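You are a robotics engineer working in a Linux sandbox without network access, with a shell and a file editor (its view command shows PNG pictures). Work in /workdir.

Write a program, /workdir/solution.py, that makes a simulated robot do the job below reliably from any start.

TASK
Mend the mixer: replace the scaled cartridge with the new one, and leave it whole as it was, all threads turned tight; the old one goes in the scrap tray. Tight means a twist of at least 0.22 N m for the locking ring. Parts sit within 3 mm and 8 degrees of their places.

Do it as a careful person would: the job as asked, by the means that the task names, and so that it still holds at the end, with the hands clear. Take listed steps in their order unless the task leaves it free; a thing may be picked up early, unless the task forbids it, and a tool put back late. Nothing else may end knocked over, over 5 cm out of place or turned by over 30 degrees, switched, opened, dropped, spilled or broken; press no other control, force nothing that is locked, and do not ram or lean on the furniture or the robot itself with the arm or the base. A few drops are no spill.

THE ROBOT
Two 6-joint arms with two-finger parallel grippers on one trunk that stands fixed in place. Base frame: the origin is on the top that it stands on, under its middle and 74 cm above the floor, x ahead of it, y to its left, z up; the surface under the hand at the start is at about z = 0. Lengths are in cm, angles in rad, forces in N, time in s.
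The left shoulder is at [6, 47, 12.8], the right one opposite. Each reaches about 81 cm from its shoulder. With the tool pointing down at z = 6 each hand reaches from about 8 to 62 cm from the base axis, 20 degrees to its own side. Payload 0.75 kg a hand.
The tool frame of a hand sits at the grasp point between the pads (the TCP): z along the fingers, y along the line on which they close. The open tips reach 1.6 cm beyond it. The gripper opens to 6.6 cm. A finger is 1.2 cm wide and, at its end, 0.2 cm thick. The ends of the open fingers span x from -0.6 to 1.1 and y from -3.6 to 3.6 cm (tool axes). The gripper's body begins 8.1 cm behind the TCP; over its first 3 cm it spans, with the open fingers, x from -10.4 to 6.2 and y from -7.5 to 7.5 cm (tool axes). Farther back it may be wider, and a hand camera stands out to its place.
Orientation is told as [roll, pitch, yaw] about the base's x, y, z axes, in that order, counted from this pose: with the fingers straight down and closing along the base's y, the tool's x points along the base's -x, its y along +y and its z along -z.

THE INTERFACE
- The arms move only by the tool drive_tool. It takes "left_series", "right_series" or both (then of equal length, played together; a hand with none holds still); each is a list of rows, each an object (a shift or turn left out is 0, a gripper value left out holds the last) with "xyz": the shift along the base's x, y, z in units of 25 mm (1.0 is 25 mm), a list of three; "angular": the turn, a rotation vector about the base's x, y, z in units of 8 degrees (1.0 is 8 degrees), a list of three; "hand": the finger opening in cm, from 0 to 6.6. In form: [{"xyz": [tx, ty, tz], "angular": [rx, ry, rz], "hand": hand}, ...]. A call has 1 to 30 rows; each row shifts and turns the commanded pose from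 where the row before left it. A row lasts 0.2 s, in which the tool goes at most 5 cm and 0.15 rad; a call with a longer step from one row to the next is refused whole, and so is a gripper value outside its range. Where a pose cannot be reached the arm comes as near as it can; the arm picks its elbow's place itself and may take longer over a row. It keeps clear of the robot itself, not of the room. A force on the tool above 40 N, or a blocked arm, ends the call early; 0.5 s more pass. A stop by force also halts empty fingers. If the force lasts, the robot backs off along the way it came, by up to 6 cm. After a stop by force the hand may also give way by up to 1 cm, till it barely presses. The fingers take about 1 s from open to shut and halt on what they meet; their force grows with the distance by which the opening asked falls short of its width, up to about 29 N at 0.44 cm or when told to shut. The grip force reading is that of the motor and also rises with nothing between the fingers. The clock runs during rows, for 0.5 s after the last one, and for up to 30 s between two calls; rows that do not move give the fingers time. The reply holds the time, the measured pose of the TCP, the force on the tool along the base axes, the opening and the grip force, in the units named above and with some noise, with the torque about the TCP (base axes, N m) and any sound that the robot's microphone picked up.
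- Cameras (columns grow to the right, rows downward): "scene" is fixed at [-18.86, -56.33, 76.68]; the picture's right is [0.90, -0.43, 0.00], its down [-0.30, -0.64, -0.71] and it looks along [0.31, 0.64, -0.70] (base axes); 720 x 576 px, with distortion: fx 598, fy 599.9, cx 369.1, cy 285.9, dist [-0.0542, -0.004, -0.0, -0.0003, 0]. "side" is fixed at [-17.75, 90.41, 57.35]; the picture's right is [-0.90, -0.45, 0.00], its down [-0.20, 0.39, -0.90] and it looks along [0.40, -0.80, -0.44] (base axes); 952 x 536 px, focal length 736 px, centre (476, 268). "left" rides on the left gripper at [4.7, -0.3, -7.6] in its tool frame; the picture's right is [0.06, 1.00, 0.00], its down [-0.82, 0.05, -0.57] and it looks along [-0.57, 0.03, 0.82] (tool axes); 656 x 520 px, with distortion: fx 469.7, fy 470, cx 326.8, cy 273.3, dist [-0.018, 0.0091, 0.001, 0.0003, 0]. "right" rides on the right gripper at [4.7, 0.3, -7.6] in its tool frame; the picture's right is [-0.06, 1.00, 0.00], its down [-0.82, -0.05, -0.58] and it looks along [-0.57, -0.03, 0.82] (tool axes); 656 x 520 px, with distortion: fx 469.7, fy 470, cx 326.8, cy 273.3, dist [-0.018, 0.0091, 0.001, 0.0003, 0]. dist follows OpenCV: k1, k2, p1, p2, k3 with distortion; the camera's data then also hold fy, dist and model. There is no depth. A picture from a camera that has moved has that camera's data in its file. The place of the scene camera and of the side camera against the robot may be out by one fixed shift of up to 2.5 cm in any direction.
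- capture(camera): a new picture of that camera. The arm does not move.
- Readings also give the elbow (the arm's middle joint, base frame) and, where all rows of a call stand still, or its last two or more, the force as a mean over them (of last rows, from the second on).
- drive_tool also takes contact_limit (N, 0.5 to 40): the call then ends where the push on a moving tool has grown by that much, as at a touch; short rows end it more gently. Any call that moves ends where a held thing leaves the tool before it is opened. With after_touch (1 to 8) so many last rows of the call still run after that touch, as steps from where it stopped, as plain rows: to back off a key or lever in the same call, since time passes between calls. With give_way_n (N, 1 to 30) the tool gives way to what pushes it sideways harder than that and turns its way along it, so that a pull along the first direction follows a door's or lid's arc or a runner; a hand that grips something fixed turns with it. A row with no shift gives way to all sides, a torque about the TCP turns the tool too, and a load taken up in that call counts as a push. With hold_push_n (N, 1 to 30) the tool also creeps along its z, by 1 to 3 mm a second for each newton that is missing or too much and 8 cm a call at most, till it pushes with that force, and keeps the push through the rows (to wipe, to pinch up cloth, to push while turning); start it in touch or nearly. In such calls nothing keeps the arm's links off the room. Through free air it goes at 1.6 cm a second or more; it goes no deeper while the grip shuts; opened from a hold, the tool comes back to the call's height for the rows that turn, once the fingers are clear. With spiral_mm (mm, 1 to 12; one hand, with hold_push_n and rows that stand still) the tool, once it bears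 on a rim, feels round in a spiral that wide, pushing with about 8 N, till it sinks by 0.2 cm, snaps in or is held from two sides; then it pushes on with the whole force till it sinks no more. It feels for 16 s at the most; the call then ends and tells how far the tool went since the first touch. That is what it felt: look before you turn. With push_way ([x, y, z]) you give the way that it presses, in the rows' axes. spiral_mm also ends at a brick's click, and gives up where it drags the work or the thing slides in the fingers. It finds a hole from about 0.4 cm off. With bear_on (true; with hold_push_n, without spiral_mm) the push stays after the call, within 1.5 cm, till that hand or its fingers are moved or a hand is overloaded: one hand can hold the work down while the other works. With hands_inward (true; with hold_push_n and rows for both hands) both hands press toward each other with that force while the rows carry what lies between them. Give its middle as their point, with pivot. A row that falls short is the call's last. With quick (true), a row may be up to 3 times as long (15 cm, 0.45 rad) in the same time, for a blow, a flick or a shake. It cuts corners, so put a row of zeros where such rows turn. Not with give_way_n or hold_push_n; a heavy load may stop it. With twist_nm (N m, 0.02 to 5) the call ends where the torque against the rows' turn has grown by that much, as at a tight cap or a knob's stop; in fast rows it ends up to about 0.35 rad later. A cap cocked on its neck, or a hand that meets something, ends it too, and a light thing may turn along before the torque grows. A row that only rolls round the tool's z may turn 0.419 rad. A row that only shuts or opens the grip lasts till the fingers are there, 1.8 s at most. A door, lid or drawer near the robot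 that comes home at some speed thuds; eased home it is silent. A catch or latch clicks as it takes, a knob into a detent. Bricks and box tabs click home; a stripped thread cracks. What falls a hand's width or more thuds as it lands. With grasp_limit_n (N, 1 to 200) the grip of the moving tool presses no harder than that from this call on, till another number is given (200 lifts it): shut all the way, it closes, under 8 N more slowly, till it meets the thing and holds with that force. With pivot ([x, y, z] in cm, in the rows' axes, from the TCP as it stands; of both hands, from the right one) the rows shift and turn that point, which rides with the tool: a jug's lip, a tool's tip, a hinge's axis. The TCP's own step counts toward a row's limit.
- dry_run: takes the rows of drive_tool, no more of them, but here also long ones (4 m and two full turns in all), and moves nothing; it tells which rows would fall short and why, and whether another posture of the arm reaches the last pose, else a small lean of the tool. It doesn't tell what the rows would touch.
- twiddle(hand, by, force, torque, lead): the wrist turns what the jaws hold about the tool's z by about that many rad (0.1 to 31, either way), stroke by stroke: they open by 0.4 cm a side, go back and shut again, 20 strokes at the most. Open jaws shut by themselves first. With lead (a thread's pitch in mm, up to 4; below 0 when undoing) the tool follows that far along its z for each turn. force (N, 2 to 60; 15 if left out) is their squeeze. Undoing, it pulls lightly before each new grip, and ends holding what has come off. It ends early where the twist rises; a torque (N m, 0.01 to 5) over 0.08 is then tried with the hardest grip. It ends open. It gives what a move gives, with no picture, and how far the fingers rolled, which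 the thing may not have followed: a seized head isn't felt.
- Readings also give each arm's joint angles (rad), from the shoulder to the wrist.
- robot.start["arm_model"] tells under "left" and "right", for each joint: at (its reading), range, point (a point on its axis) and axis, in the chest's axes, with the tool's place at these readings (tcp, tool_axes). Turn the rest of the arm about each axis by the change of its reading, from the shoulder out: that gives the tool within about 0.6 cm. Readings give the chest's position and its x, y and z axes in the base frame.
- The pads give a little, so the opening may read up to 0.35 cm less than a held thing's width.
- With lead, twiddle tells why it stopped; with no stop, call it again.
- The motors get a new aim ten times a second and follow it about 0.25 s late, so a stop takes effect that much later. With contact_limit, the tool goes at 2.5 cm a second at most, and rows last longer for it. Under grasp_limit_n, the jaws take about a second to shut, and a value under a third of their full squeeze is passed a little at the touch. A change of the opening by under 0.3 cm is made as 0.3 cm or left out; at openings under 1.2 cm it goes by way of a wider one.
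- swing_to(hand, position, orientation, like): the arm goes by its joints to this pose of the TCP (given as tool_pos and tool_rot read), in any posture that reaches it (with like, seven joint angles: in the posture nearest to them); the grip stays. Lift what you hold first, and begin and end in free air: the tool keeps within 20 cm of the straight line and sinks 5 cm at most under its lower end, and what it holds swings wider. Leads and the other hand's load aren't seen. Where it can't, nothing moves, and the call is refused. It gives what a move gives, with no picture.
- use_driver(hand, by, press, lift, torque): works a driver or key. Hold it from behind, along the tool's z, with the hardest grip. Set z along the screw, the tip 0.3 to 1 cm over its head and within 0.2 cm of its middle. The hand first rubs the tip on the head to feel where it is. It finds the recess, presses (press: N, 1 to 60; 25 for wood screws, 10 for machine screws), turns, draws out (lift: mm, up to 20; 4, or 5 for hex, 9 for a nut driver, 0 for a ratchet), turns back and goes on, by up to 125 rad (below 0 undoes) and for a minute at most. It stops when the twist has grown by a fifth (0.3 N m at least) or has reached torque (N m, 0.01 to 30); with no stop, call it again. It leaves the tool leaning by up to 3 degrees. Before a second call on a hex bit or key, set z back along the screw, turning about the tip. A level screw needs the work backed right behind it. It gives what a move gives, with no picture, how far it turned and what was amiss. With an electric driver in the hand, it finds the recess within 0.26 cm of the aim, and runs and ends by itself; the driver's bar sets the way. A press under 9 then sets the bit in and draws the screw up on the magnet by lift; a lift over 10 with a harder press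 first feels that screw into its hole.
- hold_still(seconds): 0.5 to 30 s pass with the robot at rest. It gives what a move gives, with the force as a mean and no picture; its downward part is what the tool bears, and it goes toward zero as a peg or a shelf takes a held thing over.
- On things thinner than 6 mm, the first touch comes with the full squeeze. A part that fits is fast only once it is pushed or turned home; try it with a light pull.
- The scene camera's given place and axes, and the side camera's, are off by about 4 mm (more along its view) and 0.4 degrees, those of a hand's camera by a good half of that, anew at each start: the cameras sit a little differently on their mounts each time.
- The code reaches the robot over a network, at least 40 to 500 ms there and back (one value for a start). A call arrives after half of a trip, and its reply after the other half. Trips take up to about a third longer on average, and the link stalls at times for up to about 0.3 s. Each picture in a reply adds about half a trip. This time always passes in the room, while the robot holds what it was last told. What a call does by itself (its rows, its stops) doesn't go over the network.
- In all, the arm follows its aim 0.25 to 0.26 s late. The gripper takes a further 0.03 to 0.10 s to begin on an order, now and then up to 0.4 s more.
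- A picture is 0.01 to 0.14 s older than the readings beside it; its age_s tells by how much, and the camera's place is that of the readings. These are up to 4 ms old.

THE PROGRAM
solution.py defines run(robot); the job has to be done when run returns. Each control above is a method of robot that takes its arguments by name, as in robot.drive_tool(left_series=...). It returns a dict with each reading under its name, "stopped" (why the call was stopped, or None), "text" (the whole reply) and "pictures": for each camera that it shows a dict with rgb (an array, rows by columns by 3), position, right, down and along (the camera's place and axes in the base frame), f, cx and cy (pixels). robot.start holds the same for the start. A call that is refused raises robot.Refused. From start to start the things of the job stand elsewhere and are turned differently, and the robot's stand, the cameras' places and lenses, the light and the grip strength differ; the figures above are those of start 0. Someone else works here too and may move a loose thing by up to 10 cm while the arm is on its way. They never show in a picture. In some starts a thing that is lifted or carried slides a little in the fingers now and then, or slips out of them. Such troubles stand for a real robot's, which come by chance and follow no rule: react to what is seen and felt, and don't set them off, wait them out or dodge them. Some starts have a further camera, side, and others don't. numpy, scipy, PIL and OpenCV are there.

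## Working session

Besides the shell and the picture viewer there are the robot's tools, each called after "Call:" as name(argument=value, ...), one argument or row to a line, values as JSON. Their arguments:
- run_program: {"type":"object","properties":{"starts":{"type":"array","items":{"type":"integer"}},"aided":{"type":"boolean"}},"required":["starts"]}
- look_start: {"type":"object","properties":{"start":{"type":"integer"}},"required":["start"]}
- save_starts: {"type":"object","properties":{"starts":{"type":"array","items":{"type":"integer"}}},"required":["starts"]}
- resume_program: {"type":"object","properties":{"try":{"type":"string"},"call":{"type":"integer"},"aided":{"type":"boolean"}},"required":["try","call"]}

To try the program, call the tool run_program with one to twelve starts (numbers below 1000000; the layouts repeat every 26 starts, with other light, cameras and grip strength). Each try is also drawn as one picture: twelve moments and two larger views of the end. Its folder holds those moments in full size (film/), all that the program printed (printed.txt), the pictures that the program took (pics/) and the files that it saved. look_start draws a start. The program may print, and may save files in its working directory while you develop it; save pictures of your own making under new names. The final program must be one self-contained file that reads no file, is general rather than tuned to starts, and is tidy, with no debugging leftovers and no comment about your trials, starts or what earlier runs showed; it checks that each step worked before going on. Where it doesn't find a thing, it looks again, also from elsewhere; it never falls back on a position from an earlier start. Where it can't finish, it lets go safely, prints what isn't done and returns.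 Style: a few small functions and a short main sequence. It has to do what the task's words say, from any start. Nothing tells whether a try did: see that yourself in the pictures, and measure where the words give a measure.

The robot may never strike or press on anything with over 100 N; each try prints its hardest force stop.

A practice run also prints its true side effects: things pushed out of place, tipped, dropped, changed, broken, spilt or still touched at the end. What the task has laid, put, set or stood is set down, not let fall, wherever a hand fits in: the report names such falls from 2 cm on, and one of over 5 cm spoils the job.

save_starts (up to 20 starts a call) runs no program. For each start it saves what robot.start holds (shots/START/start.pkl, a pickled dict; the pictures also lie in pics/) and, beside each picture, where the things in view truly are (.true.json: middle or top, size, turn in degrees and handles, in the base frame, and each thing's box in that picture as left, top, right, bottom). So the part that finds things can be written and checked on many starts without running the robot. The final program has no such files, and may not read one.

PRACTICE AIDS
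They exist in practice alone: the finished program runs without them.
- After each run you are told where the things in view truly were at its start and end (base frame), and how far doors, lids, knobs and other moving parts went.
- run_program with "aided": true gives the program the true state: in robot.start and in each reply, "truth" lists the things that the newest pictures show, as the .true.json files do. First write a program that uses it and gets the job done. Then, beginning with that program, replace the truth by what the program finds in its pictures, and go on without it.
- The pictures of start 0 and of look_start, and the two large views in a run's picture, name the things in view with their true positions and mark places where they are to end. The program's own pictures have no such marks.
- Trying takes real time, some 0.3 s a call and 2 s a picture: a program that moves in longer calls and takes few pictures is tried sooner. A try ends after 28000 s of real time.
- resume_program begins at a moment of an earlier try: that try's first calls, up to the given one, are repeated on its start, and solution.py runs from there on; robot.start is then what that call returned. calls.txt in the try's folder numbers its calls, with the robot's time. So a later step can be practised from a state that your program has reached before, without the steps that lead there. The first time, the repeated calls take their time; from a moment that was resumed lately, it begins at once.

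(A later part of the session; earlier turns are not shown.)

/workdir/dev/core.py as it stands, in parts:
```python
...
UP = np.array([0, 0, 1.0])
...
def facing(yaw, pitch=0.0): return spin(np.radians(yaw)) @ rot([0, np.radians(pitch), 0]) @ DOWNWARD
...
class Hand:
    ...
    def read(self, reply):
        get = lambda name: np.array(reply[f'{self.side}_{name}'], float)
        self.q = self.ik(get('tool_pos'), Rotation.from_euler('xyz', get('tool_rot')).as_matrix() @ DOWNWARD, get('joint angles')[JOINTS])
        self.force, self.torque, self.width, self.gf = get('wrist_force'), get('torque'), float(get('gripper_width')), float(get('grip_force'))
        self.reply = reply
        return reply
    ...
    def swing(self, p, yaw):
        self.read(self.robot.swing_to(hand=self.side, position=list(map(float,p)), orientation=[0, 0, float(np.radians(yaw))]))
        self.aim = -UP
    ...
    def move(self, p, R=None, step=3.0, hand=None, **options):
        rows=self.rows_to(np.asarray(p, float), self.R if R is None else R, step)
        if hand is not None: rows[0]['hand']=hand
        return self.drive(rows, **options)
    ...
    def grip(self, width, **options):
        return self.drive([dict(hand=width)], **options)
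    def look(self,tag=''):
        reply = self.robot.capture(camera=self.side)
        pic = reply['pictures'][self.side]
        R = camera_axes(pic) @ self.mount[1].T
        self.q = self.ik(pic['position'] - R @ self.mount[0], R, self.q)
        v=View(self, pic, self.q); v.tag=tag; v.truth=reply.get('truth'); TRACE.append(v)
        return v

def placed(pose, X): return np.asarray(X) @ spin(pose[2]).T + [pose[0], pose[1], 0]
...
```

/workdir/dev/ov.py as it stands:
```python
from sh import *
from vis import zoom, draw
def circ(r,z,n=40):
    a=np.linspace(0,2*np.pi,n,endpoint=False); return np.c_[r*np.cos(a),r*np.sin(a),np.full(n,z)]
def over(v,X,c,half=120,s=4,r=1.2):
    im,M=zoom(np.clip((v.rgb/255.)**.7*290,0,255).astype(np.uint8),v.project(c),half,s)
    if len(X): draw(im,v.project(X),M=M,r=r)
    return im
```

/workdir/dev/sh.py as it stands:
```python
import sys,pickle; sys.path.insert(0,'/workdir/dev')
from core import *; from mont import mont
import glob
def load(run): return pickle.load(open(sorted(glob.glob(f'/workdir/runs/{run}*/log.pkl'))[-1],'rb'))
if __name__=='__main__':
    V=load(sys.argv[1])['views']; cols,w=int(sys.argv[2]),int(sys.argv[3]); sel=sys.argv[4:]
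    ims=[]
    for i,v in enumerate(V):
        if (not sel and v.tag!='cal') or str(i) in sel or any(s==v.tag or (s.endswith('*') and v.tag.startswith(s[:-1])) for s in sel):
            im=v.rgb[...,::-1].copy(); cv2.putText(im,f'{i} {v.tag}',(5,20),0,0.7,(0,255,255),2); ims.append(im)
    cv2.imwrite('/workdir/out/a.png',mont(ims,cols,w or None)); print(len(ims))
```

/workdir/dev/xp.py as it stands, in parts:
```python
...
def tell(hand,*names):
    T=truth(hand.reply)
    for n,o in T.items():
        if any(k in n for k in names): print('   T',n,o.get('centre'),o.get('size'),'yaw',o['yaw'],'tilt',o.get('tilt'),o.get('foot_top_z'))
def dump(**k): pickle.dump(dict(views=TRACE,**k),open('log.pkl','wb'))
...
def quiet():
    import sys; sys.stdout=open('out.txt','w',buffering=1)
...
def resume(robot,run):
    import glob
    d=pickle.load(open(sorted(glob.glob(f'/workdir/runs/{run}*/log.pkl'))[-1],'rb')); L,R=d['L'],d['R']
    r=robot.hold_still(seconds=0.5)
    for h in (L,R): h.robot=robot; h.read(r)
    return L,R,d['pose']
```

View /workdir/out/a.png

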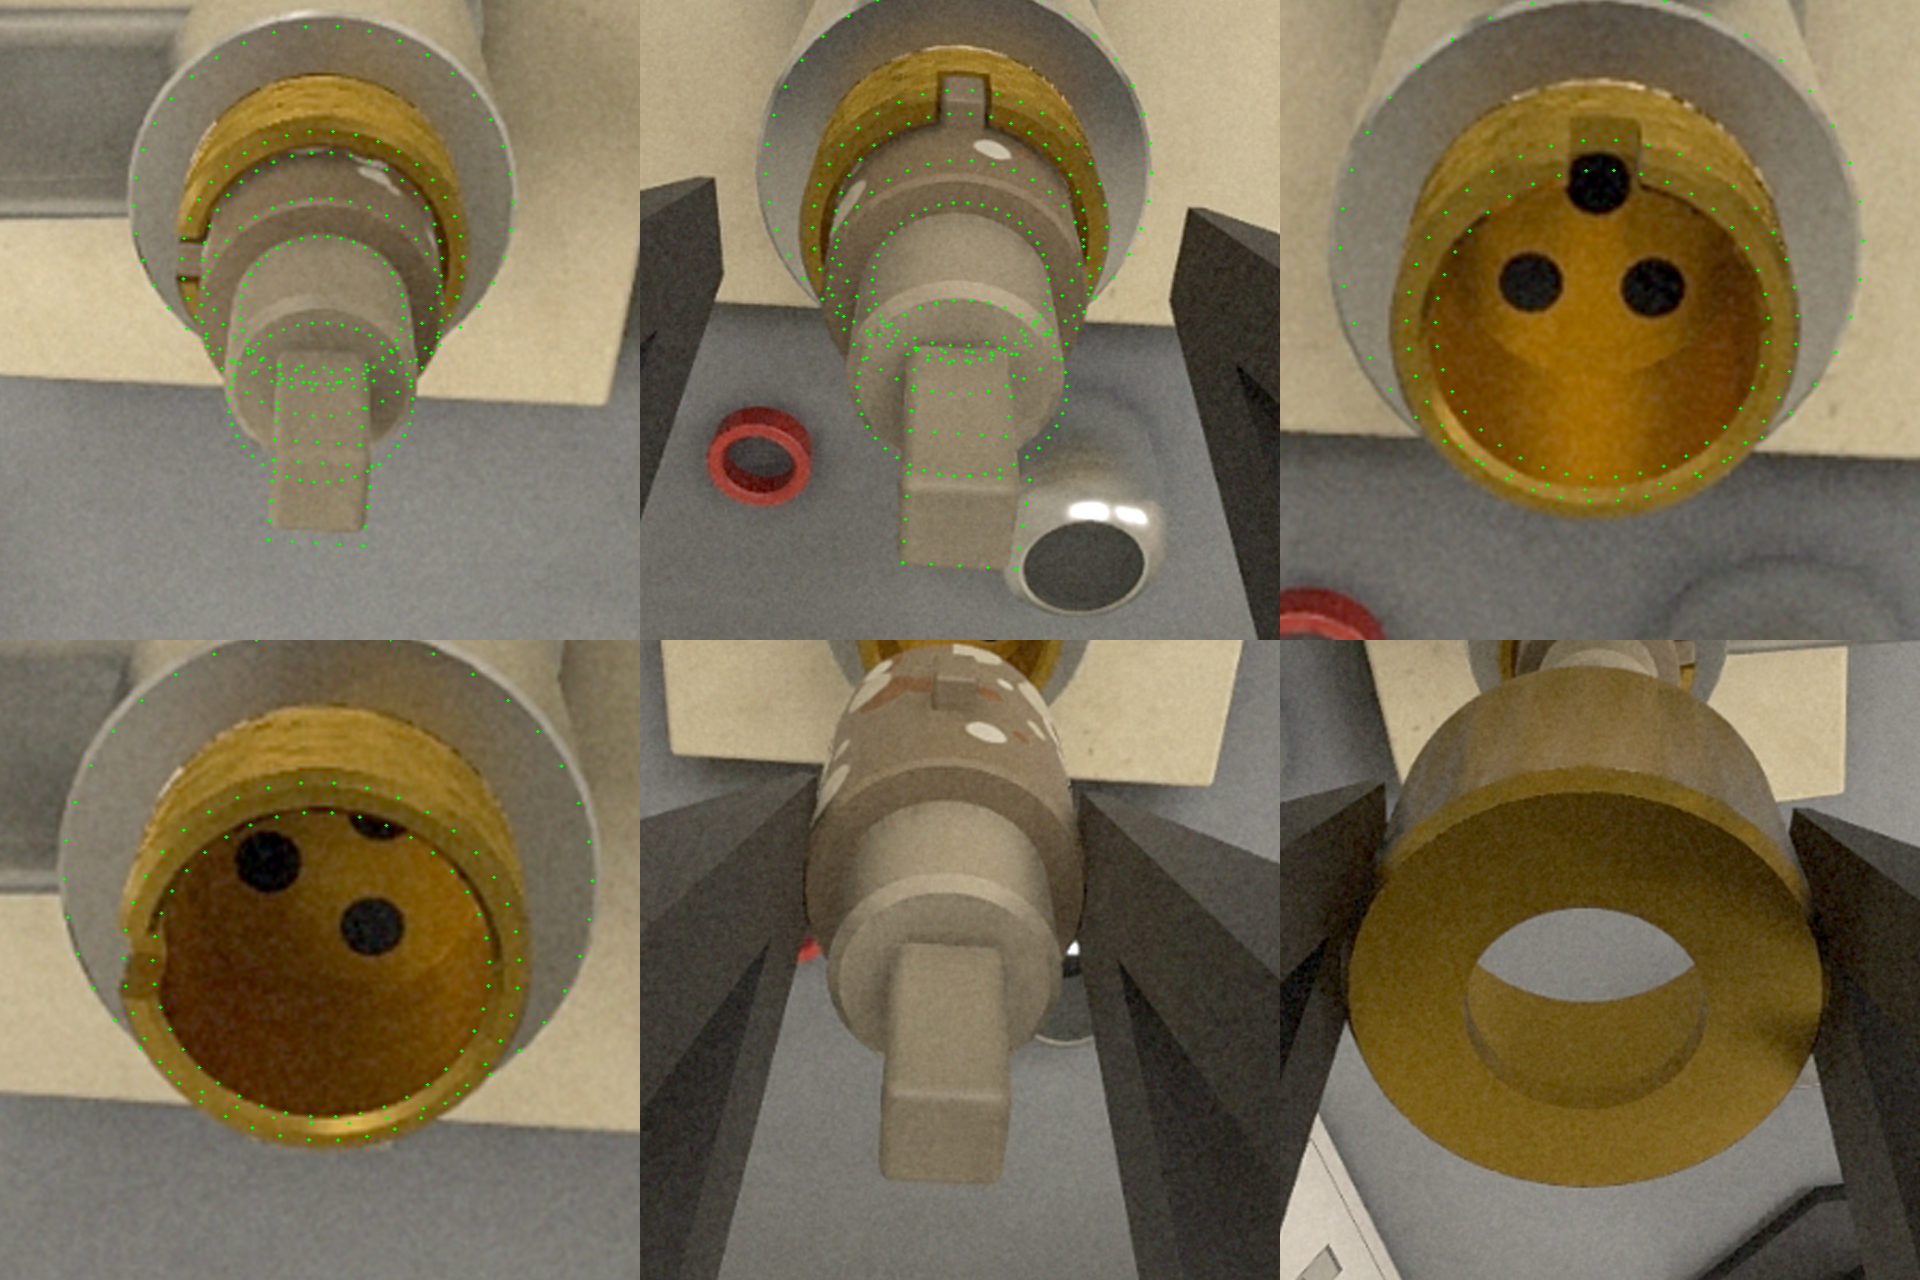

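Call:
resume_program(
  try="009_start2",
  call=253,
  aided=true,
)

```text
start 2: the program ran to its end; ended at 410 s after 130 calls; force stops 0; side effects: mx ring is still touched; picture: runs/010_start2/film.png
truly, at the start (base frame, cm): new cartridge middle [3.5, -13.3, 3.3], turned -155.0 degrees; mixer shroud middle [16.0, 12.0, 13.0], turned -90.0 degrees; mixer handle middle [13.0, 12.0, 16.5], turned -90.0 degrees; scrap top [20.0, -23.0, 0.4], turned -94.0 degrees; notebook middle [47.0, -36.0, 0.7], turned -82.0 degrees; mixer leaflet middle [36.4, 51.8, 13.3], turned -85.0 degrees; scrap tray middle [20.0, -23.0, 1.4], turned -94.0 degrees
truly, at the end (base frame, cm): new cartridge middle [3.5, -13.3, 3.3], turned -155.0 degrees; heat limiter middle [27.9, 7.6, 0.5], turned -90.0 degrees; locking ring middle [16.0, 12.0, 12.6], turned -50.0 degrees; mixer shroud middle [27.8, 15.8, 2.2], turned -90.0 degrees; mixer handle middle [10.9, 29.0, 1.2], turned -90.0 degrees; scaled cartridge middle [15.9, 11.9, 13.5], turned -90.0 degrees; scrap top [20.0, -23.0, 0.4], turned -94.0 degrees; scrap tray middle [20.0, -23.0, 1.4], turned -94.0 degrees; notebook middle [47.0, -36.0, 0.7], turned -82.0 degrees; marker pen middle [49.0, -21.0, 0.9], turned -15.0 degrees; mixer leaflet middle [36.4, 51.8, 13.3], turned -85.0 degrees
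```

```bash
cd /workdir; cat > dev/o.sh <<'E'
#!/bin/bash
# compact view of out.txt
cat /workdir/runs/$1*/out.txt | sed 's/\] \[[0-9.]*, [0-9.]*, [0-9.]*\] yaw/] yaw/; s/  */ /g; s/\[ /[/g; s/ \]/]/g; s/; the commanded pose now.*//' | awk '/^ T /{ $1="";$2="";$3=""; printf " |%s",$0; next}{printf "\n%s",$0}' | sed 's/  */ /g' | cut -c1-${2:-230}
E
chmod +x dev/o.sh; dev/o.sh 010
```

```text
[l descend [9.32 22.52 4.4]] t=275.8 p=[9.27 22.5 4.37] tilt=[0.05 0.1] yaw=0.6 F=[-0.1 -0.1 2.6] T=[0.1 -0.06 0.06] w=4.5 g=0.2 
[l grip] t=277.1 p=[9.22 22.44 4.35] tilt=[-0.26 -0.12] yaw=0.6 F=[0.2 -0.4 6.] T=[0.19 0.03 0.01] w=2.35 g=29.8 
[l descend [15.32 11.62 17.]] t=288.6 p=[15.35 11.65 16.68] tilt=[-0.05 0.08] yaw=1.1 F=[0.2 -4.2 0.8] T=[-0.06 -0.06 -0.08] w=2.35 g=29.5 | [15.9, 11.9, 15.6] yaw -90.0 tilt 0 [12.3, 19.0]
[l in] t=289.5 p=[15.35 11.68 16.57] tilt=[-0.04 0.14] yaw=1.2 F=[0.8 -2.9 2.7] T=[0.08 0.09 -0.04] w=2.35 g=30.0 | [15.9, 12.0, 15.5] yaw -90.0 tilt 0 [12.2, 18.8]
[l in] t=290.3 p=[15.33 11.67 16.39] tilt=[-0.04 0.14] yaw=1.1 F=[0.8 -3.2 3.1] T=[0.08 0.08 0.01] w=2.35 g=30.3 | [15.9, 12.0, 15.4] yaw -90.0 tilt 0 [12.0, 18.7]
[l in] t=291.0 p=[15.31 11.68 16.12] tilt=[0.06 -0.09] yaw=0.9 F=[-0.3 -2.4 2.7] T=[0.09 0.02 0.12] w=2.35 g=30.2 | [15.9, 12.0, 15.1] yaw -90.0 tilt 0 [11.8, 18.4]
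[l in] t=291.8 p=[15.32 11.66 16.04] tilt=[0.06 -0.09] yaw=0.9 F=[0.3 0.5 3.1] T=[0.22 0.07 0.09] w=2.35 g=30.0 | [15.9, 12.0, 15.0] yaw -90.0 tilt 0 [11.7, 18.3]
[l in] t=292.6 p=[15.31 11.68 15.77] tilt=[0.06 -0.21] yaw=0.9 F=[-0.3 0.1 4.2] T=[0.19 0.1 0.09] w=2.35 g=30.1 | [15.9, 12.0, 14.7] yaw -90.0 tilt 0 [11.4, 18.0]
[l in] t=293.3 p=[15.33 11.68 15.48] tilt=[0.06 -0.21] yaw=0.9 F=[0.4 -0.4 3.7] T=[0.16 0.07 0.02] w=2.35 g=30.1 | [15.9, 12.0, 14.4] yaw -90.0 tilt 1 [11.1, 17.8]
[l in] t=294.1 p=[15.27 11.65 15.12] tilt=[-0.24 0.14] yaw=0.3 F=[-0.1 2.1 3.2] T=[0.12 -0.05 0.07] w=2.35 g=30.2 | [15.8, 11.9, 14.1] yaw -91.0 tilt 0 [10.8, 17.4]
[l in] t=294.9 p=[15.33 11.68 14.84] tilt=[-0.18 0.08] yaw=0.5 F=[0.3 0.7 4.5] T=[0.23 0.11 -0.09] w=2.35 g=30.4 | [15.9, 11.9, 13.8] yaw -90.0 tilt 0 [10.5, 17.1]
[l in] t=295.6 p=[15.31 11.65 14.6] tilt=[-0.15 0.15] yaw=1.4 F=[-0.2 2.8 4.6] T=[0.23 0.13 -0.1] w=2.35 g=30.1 | [15.9, 11.9, 13.6] yaw -90.0 tilt 0 [10.3, 16.9]
[l in] t=296.4 p=[15.33 11.67 14.52] tilt=[-0.15 0.15] yaw=1.3 F=[0.6 -1.4 10.1] T=[0.35 0.2 0.1] w=2.35 g=29.4 | [15.9, 11.9, 13.5] yaw -90.0 tilt 0 [10.2, 16.8]
[l in] t=297.4 p=[15.33 11.69 14.52] tilt=[0.34 -0.39] yaw=0.8 F=[-0.2 2.9 12.2] T=[0.42 0.24 0.03] w=2.35 g=30.7 | [15.9, 12.0, 13.5] yaw -90.0 tilt 0 [10.2, 16.8]
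[l in] t=298.3 p=[15.32 11.67 14.51] tilt=[0.35 0.01] yaw=0.7 F=[-1.3 9.9 13.8] T=[0.25 0. -0.06] w=2.35 g=30.0 | [15.9, 11.9, 13.5] yaw -90.0 tilt 0 [10.2, 16.8]
[l in] t=299.1 p=[15.33 11.67 14.51] tilt=[0.24 -0.1] yaw=0.8 F=[-4.2 12.4 15.2] T=[0.18 -0.09 0.06] w=2.35 g=30.5 | [15.9, 11.9, 13.5] yaw -90.0 tilt 0 [10.2, 16.8] | [15.9, 11.9, 13.5] yaw -90.0 tilt 0 [10.2, 16.8]
[l descend [27.22 0.62 2.4]] t=311.1 p=[27.26 0.6 2.39] tilt=[0.13 0.01] yaw=80.0 F=[1.5 -1.3 2.8] T=[0. 0.07 -0.06] w=6.55 g=0.0 
[l grip] t=312.3 p=[27.23 0.67 2.37] tilt=[0.13 0.25] yaw=79.9 F=[1.5 -3.1 5.9] T=[0.2 0.22 -0.04] w=3.88 g=30.0 
[l descend [15.32 11.62 15.8]] t=326.8 p=[15.34 11.65 15.53] tilt=[-0.01 -0.04] yaw=80.0 F=[-1.9 4.9 -1.9] T=[-0.1 -0.11 0.05] w=3.88 g=29.9 | [16.0, 11.9, 14.5] yaw -31.0 tilt 0 [13.1, 15.9]
[l in] t=327.7 p=[15.36 11.55 15.5] tilt=[0.05 -0.29] yaw=80.0 F=[0.6 -1.8 2.4] T=[0.09 -0.03 0.07] w=3.88 g=29.8 | [16.0, 11.8, 14.5] yaw -31.0 tilt 0 [13.0, 15.9]
[l in] t=328.4 p=[15.33 11.61 15.31] tilt=[0.17 -0.31] yaw=80.0 F=[0.4 -1.3 2.] T=[0.09 -0.07 0.01] w=3.88 g=29.9 | [16.0, 11.9, 14.2] yaw -31.0 tilt 1 [12.8, 15.7]
[l in] t=329.2 p=[15.23 11.63 15.12] tilt=[-0.29 -0.21] yaw=80.0 F=[-0.4 -0.7 2.3] T=[0.06 -0.07 0.04] w=3.88 g=29.9 | [15.9, 11.9, 14.1] yaw -31.0 tilt 1 [12.6, 15.5]
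[l in] t=330.0 p=[15.29 11.57 14.88] tilt=[-0.06 -0.02] yaw=80.0 F=[0.1 -0.4 1.6] T=[0.05 0.09 -0.01] w=3.88 g=29.8 | [16.0, 11.8, 13.8] yaw -31.0 tilt 0 [12.4, 15.2]
[l in] t=330.7 p=[15.36 11.73 14.58] tilt=[0.05 0.24] yaw=79.9 F=[0.3 -0.2 2.3] T=[0.07 0.08 0.02] w=3.88 g=30.2 | [16.0, 12.0, 13.5] yaw -31.0 tilt 0 [12.1, 14.9]
[l in] t=331.5 p=[15.35 11.68 14.31] tilt=[0.03 0.13] yaw=79.9 F=[-0.5 -0.7 2.6] T=[0.08 -0.03 -0.04] w=3.88 g=29.7 | [16.0, 12.0, 13.3] yaw -31.0 tilt 0 [11.9, 14.7]
[l in] t=332.2 p=[15.35 11.71 14.09] tilt=[-0.02 0.44] yaw=79.9 F=[-0.1 2.9 3.8] T=[-0.03 -0.14 -0.01] w=3.88 g=29.9 | [16.0, 12.0, 13.0] yaw -31.0 tilt 0 [11.6, 14.4]
[l in] t=333.0 p=[15.36 11.71 14.08] tilt=[-0.05 0.32] yaw=79.9 F=[-0.1 1.4 11.3] T=[0.48 0.03 0.06] w=3.88 g=29.9 | [16.0, 12.0, 13.0] yaw -31.0 tilt 0 [11.6, 14.4]
[l in] t=333.9 p=[15.35 11.72 14.07] tilt=[0.21 -0.43] yaw=80.4 F=[-0.6 3.9 16.3] T=[0.52 0.14 -0.01] w=3.88 g=30.8 | [16.0, 12.0, 13.0] yaw -31.0 tilt 0 [11.6, 14.4]
[l roll] t=336.4 p=[15.35 11.71 14.03] tilt=[0.14 -0.43] yaw=5.8 F=[-2.9 11.8 10.5] T=[-0.04 -0.08 0.1] w=3.88 g=30.2 | [16.0, 12.0, 13.0] yaw -106.0 tilt 0 [11.6, 14.4]
[l roll] t=338.7 p=[15.34 11.7 14.] tilt=[0.09 -0.34] yaw=-68.7 F=[-1. 5.1 12.2] T=[0.25 0.28 0.13] w=3.88 g=30.4 | [16.0, 12.0, 13.0] yaw 180.0 tilt 0 [11.6, 14.4]
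[l roll] t=341.1 p=[15.33 11.71 13.96] tilt=[0.06 -0.33] yaw=-144.0 F=[-2.3 9.4 9.2] T=[0.09 0.22 0.15] w=3.88 g=29.9 | [16.0, 12.0, 12.9] yaw 104.0 tilt 0 [11.5, 14.3]
[l roll] t=343.4 p=[15.32 11.71 13.89] tilt=[0.18 -0.21] yaw=140.8 F=[-1. 4.9 13.3] T=[0.25 0.1 0.08] w=3.88 g=29.8 | [16.0, 12.0, 12.9] yaw 29.0 tilt 0 [11.5, 14.3]
[l settle8 [15.32 11.62 13.89]] t=354.7 p=[15.3 11.73 13.94] tilt=[-0.17 0.06] yaw=80.0 F=[0.7 3. 0.8] T=[-0.05 -0.11 -0.02] w=5.47 g=0.0 
[l roll] t=359.6 p=[15.34 11.69 13.9] tilt=[-0.11 0.14] yaw=6.4 F=[0.6 3.5 0.2] T=[-0.33 -0.01 0.11] w=3.9 g=29.9 | [16.0, 12.0, 12.9] yaw -45.0 tilt 0 [11.5, 14.3]
[l roll] t=362.0 p=[15.34 11.66 13.85] tilt=[0.02 0.24] yaw=-68.7 F=[-0.3 3.4 -1.8] T=[-0.28 -0.05 0.17] w=3.9 g=29.6 | [16.0, 12.0, 12.8] yaw -120.0 tilt 0 [11.4, 14.2]
[l roll] t=364.3 p=[15.31 11.67 13.82] tilt=[0.28 0.5] yaw=-144.1 F=[0.2 3.5 -0.1] T=[-0.38 -0.25 0.12] w=3.9 g=29.3 | [16.0, 12.0, 12.8] yaw 165.0 tilt 0 [11.4, 14.2]
[l roll] t=366.7 p=[15.31 11.69 13.81] tilt=[0.43 0.75] yaw=141.2 F=[1.3 -0.9 3.8] T=[-0.02 0.09 0.14] w=3.9 g=29.2 | [16.0, 12.0, 12.8] yaw 91.0 tilt 0 [11.4, 14.2]
[l settle8 [15.32 11.62 13.81]] t=377.9 p=[15.21 11.59 13.88] tilt=[0.21 -0.19] yaw=80.2 F=[-0.3 5.7 -1.9] T=[0.12 0.05 -0.06] w=5.5 g=0.1 
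[l roll] t=381.8 p=[15.22 11.7 13.89] tilt=[-0.17 0.07] yaw=6.0 F=[-1.7 7.9 0.7] T=[-0.45 -0.02 0.17] w=3.92 g=30.4 | [16.0, 12.0, 12.7] yaw 17.0 tilt 0 [11.3, 14.1]
[l roll] t=384.1 p=[15.29 11.81 13.85] tilt=[0.06 0.49] yaw=-68.8 F=[-1.1 8.3 -0.5] T=[-0.19 0. 0.14] w=3.92 g=29.6 | [16.0, 12.0, 12.7] yaw -58.0 tilt 0 [11.3, 14.1]
[l roll] t=386.5 p=[15.41 11.74 13.82] tilt=[0.36 0.35] yaw=-144.3 F=[0.1 2.9 0.1] T=[-0.07 -0.31 0.09] w=3.92 g=30.4 | [16.0, 12.0, 12.7] yaw -133.0 tilt 0 [11.3, 14.1]
[l roll] t=388.9 p=[15.4 11.63 13.78] tilt=[0.29 0.] yaw=140.9 F=[0. -0.2 2.] T=[0.17 -0.1 0.07] w=3.92 g=30.4 | [16.0, 12.0, 12.7] yaw 152.0 tilt 0 [11.3, 14.1]
[l settle2 [15.32 11.62 13.78]] t=395.5 p=[15.34 11.62 13.84] tilt=[0.15 0.06] yaw=80.5 F=[-0.3 -2. -0.1] T=[-0.1 -0.01 -0.04] w=5.53 g=0.1 
[l roll] t=399.6 p=[15.29 11.7 13.78] tilt=[-0.05 0.2] yaw=6.3 F=[-2.1 5.6 -1.1] T=[-0.46 -0.02 0.14] w=3.88 g=29.1 | [16.0, 12.0, 12.6] yaw 77.0 tilt 0 [11.2, 14.0]
[l roll] t=401.9 p=[15.31 11.75 13.77] tilt=[-0.02 0.35] yaw=-68.7 F=[-2.6 2.1 0.3] T=[-0.18 -0.08 0.15] w=3.88 g=29.0 | [16.0, 12.0, 12.6] yaw 2.0 tilt 0 [11.2, 14.0]
[l roll] t=404.1 p=[15.48 11.96 13.79] tilt=[0.27 0.97] yaw=-120.9 F=[0.3 0.6 2.7] T=[0.02 -0.15 -0.35] w=3.88 g=29.0 {'stopped': 'stopped in row 8 (left hand): the torque grew by the amount asked; the commanded pose is now the me
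[l more] t=404.8 p=[15.47 11.95 13.79] tilt=[0.21 0.87] yaw=-120.8 F=[0.3 2.4 0.2] T=[-0.06 -0.12 -0.01] w=3.88 g=29.3 | [16.0, 12.0, 12.6] yaw -49.0 tilt 0 [11.2, 14.0]
[l more] t=405.6 p=[15.47 11.95 13.79] tilt=[0.21 0.87] yaw=-120.8 F=[-0.4 1.1 0.2] T=[0. -0.3 0.4] w=3.88 g=28.9 | [16.0, 12.0, 12.6] yaw -49.0 tilt 0 [11.2, 14.0]
[l more] t=406.4 p=[15.49 11.96 13.79] tilt=[0.03 0.83] yaw=-121.5 F=[-0.5 3.4 1.9] T=[0.04 -0.2 0.56] w=3.88 g=28.9 | [16.0, 12.0, 12.6] yaw -49.0 tilt 0 [11.2, 14.0]
[l more] t=407.1 p=[15.48 11.93 13.79] tilt=[0. 0.82] yaw=-122.7 F=[-0.2 -0.8 6.2] T=[0.28 -0.01 0.58] w=3.88 g=29.4 | [16.0, 12.0, 12.6] yaw -50.0 tilt 0 [11.2, 14.0]
[l more] t=407.9 p=[15.47 11.92 13.79] tilt=[-0.08 0.72] yaw=-123.2 F=[0.3 -3.4 6.7] T=[0.38 0.04 0.56] w=3.88 g=29.2 | [16.0, 12.0, 12.6] yaw -50.0 tilt 0 [11.2, 14.0]
[l more] t=408.6 p=[15.49 11.93 13.79] tilt=[-0.14 0.66] yaw=-124.5 F=[-0.3 2.3 0.1] T=[-0.08 -0.2 0.55] w=3.9 g=29.7 | [16.0, 12.0, 12.6] yaw -50.0 tilt 0 [11.2, 14.0]
[l more] t=409.4 p=[15.51 11.95 13.79] tilt=[-0.09 0.74] yaw=-125.4 F=[-1.8 3.4 1.6] T=[-0.07 -0.01 0.64] w=3.9 g=29.1 | [16.0, 12.0, 12.6] yaw -50.0 tilt 0 [11.2, 14.0]
[l more] t=410.2 p=[15.53 11.96 13.79] tilt=[-0.08 0.77] yaw=-126.4 F=[-0.6 3.3 1.2] T=[-0.04 0.01 0.55] w=3.88 g=28.8 | [16.0, 12.0, 12.6] yaw -50.0 tilt 0 [11.2, 14.0]
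```

```bash
cd /workdir
tail -1 runs/010*/calls.txt
python3 - <<'E'
s=open('solution.py').read()
a=s.index('def fetch'); b=s.index('def run')
open('dev/xp.py','a').write(s[a:b].replace("if L.force[2]>14: break","if L.force[2]>lim: break").replace("def put(L,M,z0,z1,F,name)","def put(L,M,z0,z1,F,name,lim=14)"))
E
cat > solution.py <<'E'
import sys; sys.path.insert(0,'/workdir/dev')
from xp import *
def run(robot):
  quiet()
  try:
    L,R,pose=resume(robot,'010'); M=placed(pose,[0,0,0]); F=facing(np.degrees(pose[2]))
    L.grip(5.5); L.move(L.p*[1,1,0]+UP*23); L.swing([15,15,25],0)
    fetch(L,M+[12,-4.1,0],1.72,F,'limiter',4.5)
    put(L,M,17.6,0,F,'limiter'); L.grip(4.5); tell(L,'limiter')
    fetch(L,M+[11.9,4.1,0],2.8,F,'shroud')
    put(L,M,15.5,0,F,'shroud',22); L.grip(6.6); tell(L,'shroud')
    fetch(L,M+[-2,17.1,0],1.9,F,'handle')
    put(L,M,19.3,0,F,'handle',22); L.grip(6.6); tell(L,'handle')
    L.move(L.p*[1,1,0]+UP*23); L.look('end')
  finally: dump(pose=pose,L=L,R=R)
E
```

```text
383 410.2 s drive_tool
```

```bash
cd /workdir && ls && cat solution.py && cat dev/core.py
```

```text
dev
out
pics
runs
shots
solution.py
start0
import sys; sys.path.insert(0,'/workdir/dev')
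from xp import *
def run(robot):
  quiet()
  try:
    L,R,pose=resume(robot,'010'); M=placed(pose,[0,0,0]); F=facing(np.degrees(pose[2]))
    L.grip(5.5); L.move(L.p*[1,1,0]+UP*23); L.swing([15,15,25],0)
    fetch(L,M+[12,-4.1,0],1.72,F,'limiter',4.5)
    put(L,M,17.6,0,F,'limiter'); L.grip(4.5); tell(L,'limiter')
    fetch(L,M+[11.9,4.1,0],2.8,F,'shroud')
    put(L,M,15.5,0,F,'shroud',22); L.grip(6.6); tell(L,'shroud')
    fetch(L,M+[-2,17.1,0],1.9,F,'handle')
    put(L,M,19.3,0,F,'handle',22); L.grip(6.6); tell(L,'handle')
    L.move(L.p*[1,1,0]+UP*23); L.look('end')
  finally: dump(pose=pose,L=L,R=R)
import numpy as np, cv2
from scipy.optimize import least_squares
from scipy.ndimage import map_coordinates
from scipy.spatial.transform import Rotation
np.set_printoptions(precision=2,suppress=True,linewidth=170)
UP = np.array([0, 0, 1.0])
DOWNWARD = np.diag([-1.0, 1, -1])
JOINTS = [0, 1, 3, 4, 5, 6]
BLOCK = (6.03, 7.04, 2.75)
DOTS = np.array([[-0.78, 0.4, 17.6], [-0.78, -0.4, 17.6]])
def rot(v): return cv2.Rodrigues(np.asarray(v, float))[0]
def rotvec(R): return Rotation.from_matrix(R).as_rotvec()
def spin(a): return rot(UP * a)
def facing(yaw, pitch=0.0): return spin(np.radians(yaw)) @ rot([0, np.radians(pitch), 0]) @ DOWNWARD
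def camera_axes(pic):
    return Rotation.from_matrix(np.array([pic['right'], pic['down'], pic['along']], float).T).as_matrix()
def sample(img, uv): return map_coordinates(img, [uv[..., 1], uv[..., 0]], order=1, mode='nearest')
TRACE=[]
class View:
    def __init__(self, hand, pic, q):
        self.hand, self.q, self.rgb = hand, q, pic['rgb']
        self.K = np.array([[pic['f'], 0, pic['cx']], [0, pic.get('fy', pic['f']), pic['cy']], [0, 0, 1]])
        self.dist = np.array(pic.get('dist', np.zeros(5)), float)
        self.width=hand.width
        self.place()
    def place(self):
        self.tcp, self.R, _ = self.hand.fk(self.q + self.hand.error[:6])
        self.p = self.tcp + self.R @ (self.hand.mount[0] + self.hand.error[6:9])
        self.C = self.R @ rot(self.hand.error[9:12]) @ self.hand.mount[1]
    def project(self, X):
        c = (X - self.p) @ self.C
        x, y = c[..., 0] / c[..., 2], c[..., 1] / c[..., 2]
        k1, k2, p1, p2, k3 = self.dist
        r = x * x + y * y
        s = 1 + r * (k1 + r * (k2 + r * k3))
        u = np.stack([x * s + 2 * p1 * x * y + p2 * (r + 2 * x * x), y * s + p1 * (r + 2 * y * y) + 2 * p2 * x * y], -1)
        return u * np.diag(self.K)[:2] + self.K[:2, 2]
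    def rays(self, uv):
        u = cv2.undistortPoints(np.array(uv, float).reshape(-1, 1, 2), self.K, self.dist)[:, 0]
        return (np.c_[u, np.ones(len(u))] @ self.C.T).reshape(np.shape(uv)[:-1] + (3,))
    def at_height(self, uv, z):
        d = self.rays(uv)
        return self.p + d * ((z - self.p[2]) / d[..., 2])[..., None]
class Hand:
    def __init__(self, robot, side):
        self.robot, self.side = robot, side
        start = robot.start
        m = start['arm_model'][side]
        self.zero, self.points, self.axes, self.range = (np.array(m[k], float)[JOINTS] for k in ('at', 'point', 'axis', 'range'))
        self.points += start['chest position']
        self.axes /= np.linalg.norm(self.axes, axis=1, keepdims=True)
        self.home = np.add(m['tcp'], start['chest position']), Rotation.from_matrix(np.transpose(m['tool_axes'])).as_matrix()
        self.error = np.zeros(12); self.aim = -UP
        self.read(start)
        p, R, _ = self.fk(self.q)
        pic = start['pictures'][side]
        self.mount = R.T @ (pic['position'] - p), R.T @ camera_axes(pic)
        self.verbose=True
    def __getstate__(self): return {k:v for k,v in self.__dict__.items() if k!='robot'}
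    def fk(self, q):
        R, t, points, axes = np.eye(3), np.zeros(3), [], []
        for point, axis, angle in zip(self.points, self.axes, q - self.zero):
            points.append(R @ point + t); axes.append(R @ axis)
            turn = rot(axis * angle)
            t, R = t + R @ (point - turn @ point), R @ turn
        p = R @ self.home[0] + t
        return p, R @ self.home[1], np.c_[np.cross(axes, p - points), axes].T
    def ik(self, p, R, q):
        for _ in range(60):
            at, axes, J = self.fk(q)
            step = np.linalg.solve(J, np.r_[p - at, rotvec(R @ axes.T)])
            q = q + step * min(1, 0.25 / (abs(step).max() + 1e-12))
            if abs(step).max() < 1e-5: return q
        return None
    def read(self, reply):
        get = lambda name: np.array(reply[f'{self.side}_{name}'], float)
        self.q = self.ik(get('tool_pos'), Rotation.from_euler('xyz', get('tool_rot')).as_matrix() @ DOWNWARD, get('joint angles')[JOINTS])
        self.force, self.torque, self.width, self.gf = get('wrist_force'), get('torque'), float(get('gripper_width')), float(get('grip_force'))
        self.reply = reply
        return reply
    @property
    def p(self): return self.fk(self.q + self.error[:6])[0]
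    @property
    def R(self): return self.fk(self.q + self.error[:6])[1]
    def say(self,tag):
        r=self.reply
        extra={k:str(v)[:200] for k,v in r.items() if not k.startswith(('left','right','chest','stopped in')) and k not in('t','text','pictures','truth','arm_model') and v is not None}
        R=self.R
        print(f"[{self.side[0]} {tag}] t={r['t']} p={self.p} tilt={np.degrees(R[:2,2])} yaw={np.degrees(np.arctan2(-R[1,0],-R[0,0])):.1f} F={self.force} T={self.torque} w={self.width} g={self.gf}",extra or '')
    def drive(self, rows, **options):
        for row in rows:
            self.aim = rot(np.radians(row.get('angular', np.zeros(3))) * 8) @ self.aim
        return self.read(self.robot.drive_tool(**{self.side + '_series': rows}, **options))
    def swing(self, p, yaw):
        self.read(self.robot.swing_to(hand=self.side, position=list(map(float,p)), orientation=[0, 0, float(np.radians(yaw))]))
        self.aim = -UP
    def roll(self, angle, rise=0.0, step=0.3, **options):
        n = int(np.ceil(abs(angle) / step))
        return self.drive([dict(xyz=list(UP * rise / n / 2.5), angular=list(-self.aim * np.degrees(angle) / n / 8))] * n, **options)
    @property
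    def yaw(self): return np.degrees(np.arctan2(-self.R[1, 0], -self.R[0, 0]))
    def descend(self, p, R, step=0.3, note=None):
        for k in range(40):
            left = self.p[2] - p[2]
            if left < 0.06: break
            self.move(np.r_[p[:2], self.p[2] - min(left, max(step, left - 1.2))], R)
            if note: self.say(note)
        for k in range(6):
            if np.linalg.norm((self.p-p)[:2])<.07: break
            self.move(np.r_[p[:2], min(self.p[2],p[2])], R)
        if self.verbose: self.say(f'descend {p}')
    def rows_to(self, p, R, step=3.0, turn=0.12):
        q = self.ik(p, R, self.q + self.error[:6])
        a, A, _ = self.fk(self.q)
        b, B, _ = self.fk(q - self.error[:6])
        w = rotvec(B @ A.T)
        n = int(np.clip(np.ceil(max(np.linalg.norm(b - a) / step, np.linalg.norm(w) / turn)), 1, 30))
        return [dict(xyz=list((b - a) / n / 2.5), angular=list(np.degrees(w) / n / 8)) for _ in range(n)]
    def move(self, p, R=None, step=3.0, hand=None, **options):
        rows=self.rows_to(np.asarray(p, float), self.R if R is None else R, step)
        if hand is not None: rows[0]['hand']=hand
        return self.drive(rows, **options)
    def settle(self, p, R, tol=0.08, tries=8):
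        for k in range(tries):
            self.move(p, R)
            if np.linalg.norm((self.p - p)*[1,1,.5]) < tol and np.linalg.norm(rotvec(self.R @ R.T)) < 0.012: break
        if self.verbose: self.say(f'settle{k+1} {np.array(p)}')
    def grip(self, width, **options):
        return self.drive([dict(hand=width)], **options)
    def look(self,tag=''):
        reply = self.robot.capture(camera=self.side)
        pic = reply['pictures'][self.side]
        R = camera_axes(pic) @ self.mount[1].T
        self.q = self.ik(pic['position'] - R @ self.mount[0], R, self.q)
        v=View(self, pic, self.q); v.tag=tag; v.truth=reply.get('truth'); TRACE.append(v)
        return v

def placed(pose, X): return np.asarray(X) @ spin(pose[2]).T + [pose[0], pose[1], 0]
def find_dots(view):
    f = view.rgb.astype(np.float32); s = f.sum(2) + 30
    blobs = []
    for m, t in (((f[..., 0] - np.maximum(f[..., 1], f[..., 2])) / s, 0.17), ((f[..., 2] - f[..., 0]) / s, 0.1)):
        n, _, stats, centres = cv2.connectedComponentsWithStats((cv2.GaussianBlur(m, (0, 0), 1) > t).astype(np.uint8))
        blobs.append([(centres[i], stats[i, 4]) for i in range(1, n)])
    for a, na in blobs[0]:
        for b, nb in blobs[1]:
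            gap = np.linalg.norm(a - b); X = view.at_height(np.array([a, b]), DOTS[0, 2])
            if all(0.05 < n / gap ** 2 < 0.6 for n in (na, nb)) and 0.55 < np.linalg.norm(X[0] - X[1]) < 1.05:
                return np.array([a, b])
def block_outline(eye):
    a, b, h = BLOCK; t = np.linspace(-0.85, 0.85, 24)[:, None]; P, N = [], []
    for n, along in (([a, 0, 0], [0, b, 0]), ([-a, 0, 0], [0, b, 0]), ([0, b, 0], [a, 0, 0]), ([0, -b, 0], [a, 0, 0])):
        P.append(n + t * along + UP * h * (np.dot(eye - n, n) < 0)); N.append(np.tile(n / np.linalg.norm(n), (len(t), 1)))
    P, N = np.vstack(P), np.vstack(N)
    x, y, z = (P + (eye - P) * np.linspace(0, 1, 120)[:, None, None]).T
    hidden = ((np.hypot(x, y) < 2.9) & (z < 18)) | ((x < 0) & (x > -11.5) & (abs(y) < 1.9) & (z > 5) & (z < 10)) | ((x < 0) & (x > -8.5) & (abs(y) < 1.5) & (z > 15.5) & (z < 18))
    return P[~hidden.any(1)], N[~hidden.any(1)]
def block_edges(view, pose, reach):
    f = cv2.GaussianBlur(view.rgb.astype(np.float32), (0, 0), 0.8); wood = f @ np.float32([1, 0.3, -1.1])
    P, N = block_outline(spin(-pose[2]) @ (view.p - [pose[0], pose[1], 0]))
    u = view.project(placed(pose, P)); t = view.project(placed(pose, P + 0.1 * np.cross(UP, N))) - u
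    n = t[:, ::-1] * [1, -1] / np.linalg.norm(t, axis=1, keepdims=True)
    n *= np.sign(np.sum(n * (view.project(placed(pose, P + 0.1 * N)) - u), 1))[:, None]
    s = np.arange(-reach, reach + 0.1, 0.25); U = u[:, None] + n[:, None] * s[:, None]
    g = sample(wood, U - n[:, None]) - sample(wood, U + n[:, None]); k = g.argmax(1); u = u + n * s[k][:, None]
    dark = np.min([sample(f.mean(2), u + n * d) for d in (-6, -3, 0, 3, 6)], 0) < 35
    ok = (g.max(1) > 8) & (k > 0) & (k < len(s) - 1) & ~dark & (u > 5).all(1) & (u < np.array(wood.shape[::-1]) - 6).all(1)
    return P[ok], u[ok], n[ok]
SPREAD=np.r_[[0.035] * 6, [0.2] * 3, [0.005] * 3]
def calibrate(hand, views):
    dots = [find_dots(v) for v in views]
    seen = [v.at_height(d, DOTS[0, 2]) for v, d in zip(views, dots) if d is not None]
    red, blue = np.median(seen, 0); yaw = np.arctan2(blue[0] - red[0], red[1] - blue[1])
    x = np.r_[hand.error, ((red + blue) / 2 - spin(yaw) @ DOTS.mean(0))[:2], yaw]
    def misfit(x, edges):
        hand.error = x[:12]; out = [x[:12] / SPREAD]
        for v, d, e in zip(views, dots, edges):
            v.place()
            if d is not None: out.append(1.5 * (v.project(placed(x[12:], DOTS)) - d).ravel())
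            if e: out.append(0.5*np.sum((v.project(placed(x[12:], e[0])) - e[1]) * e[2], 1))
        return np.concatenate(out)
    for reach in (0, 30, 15, 6, 3):
        edges = [block_edges(v, x[12:], reach) if reach else None for v in views]
        fit = least_squares(misfit, x, args=(edges,), loss='soft_l1', f_scale=1.5, x_scale=np.r_[SPREAD, 1, 1, 0.03], max_nfev=15)
        x = fit.x; r=misfit(x, edges)
    print('calib', np.degrees(x[:6]), x[6:9], np.degrees(x[9:12]), x[12:14], np.degrees(x[14]).round(2), len(r), np.median(abs(r)).round(2), np.percentile(abs(r),90).round(2))
    return x[12:]
```

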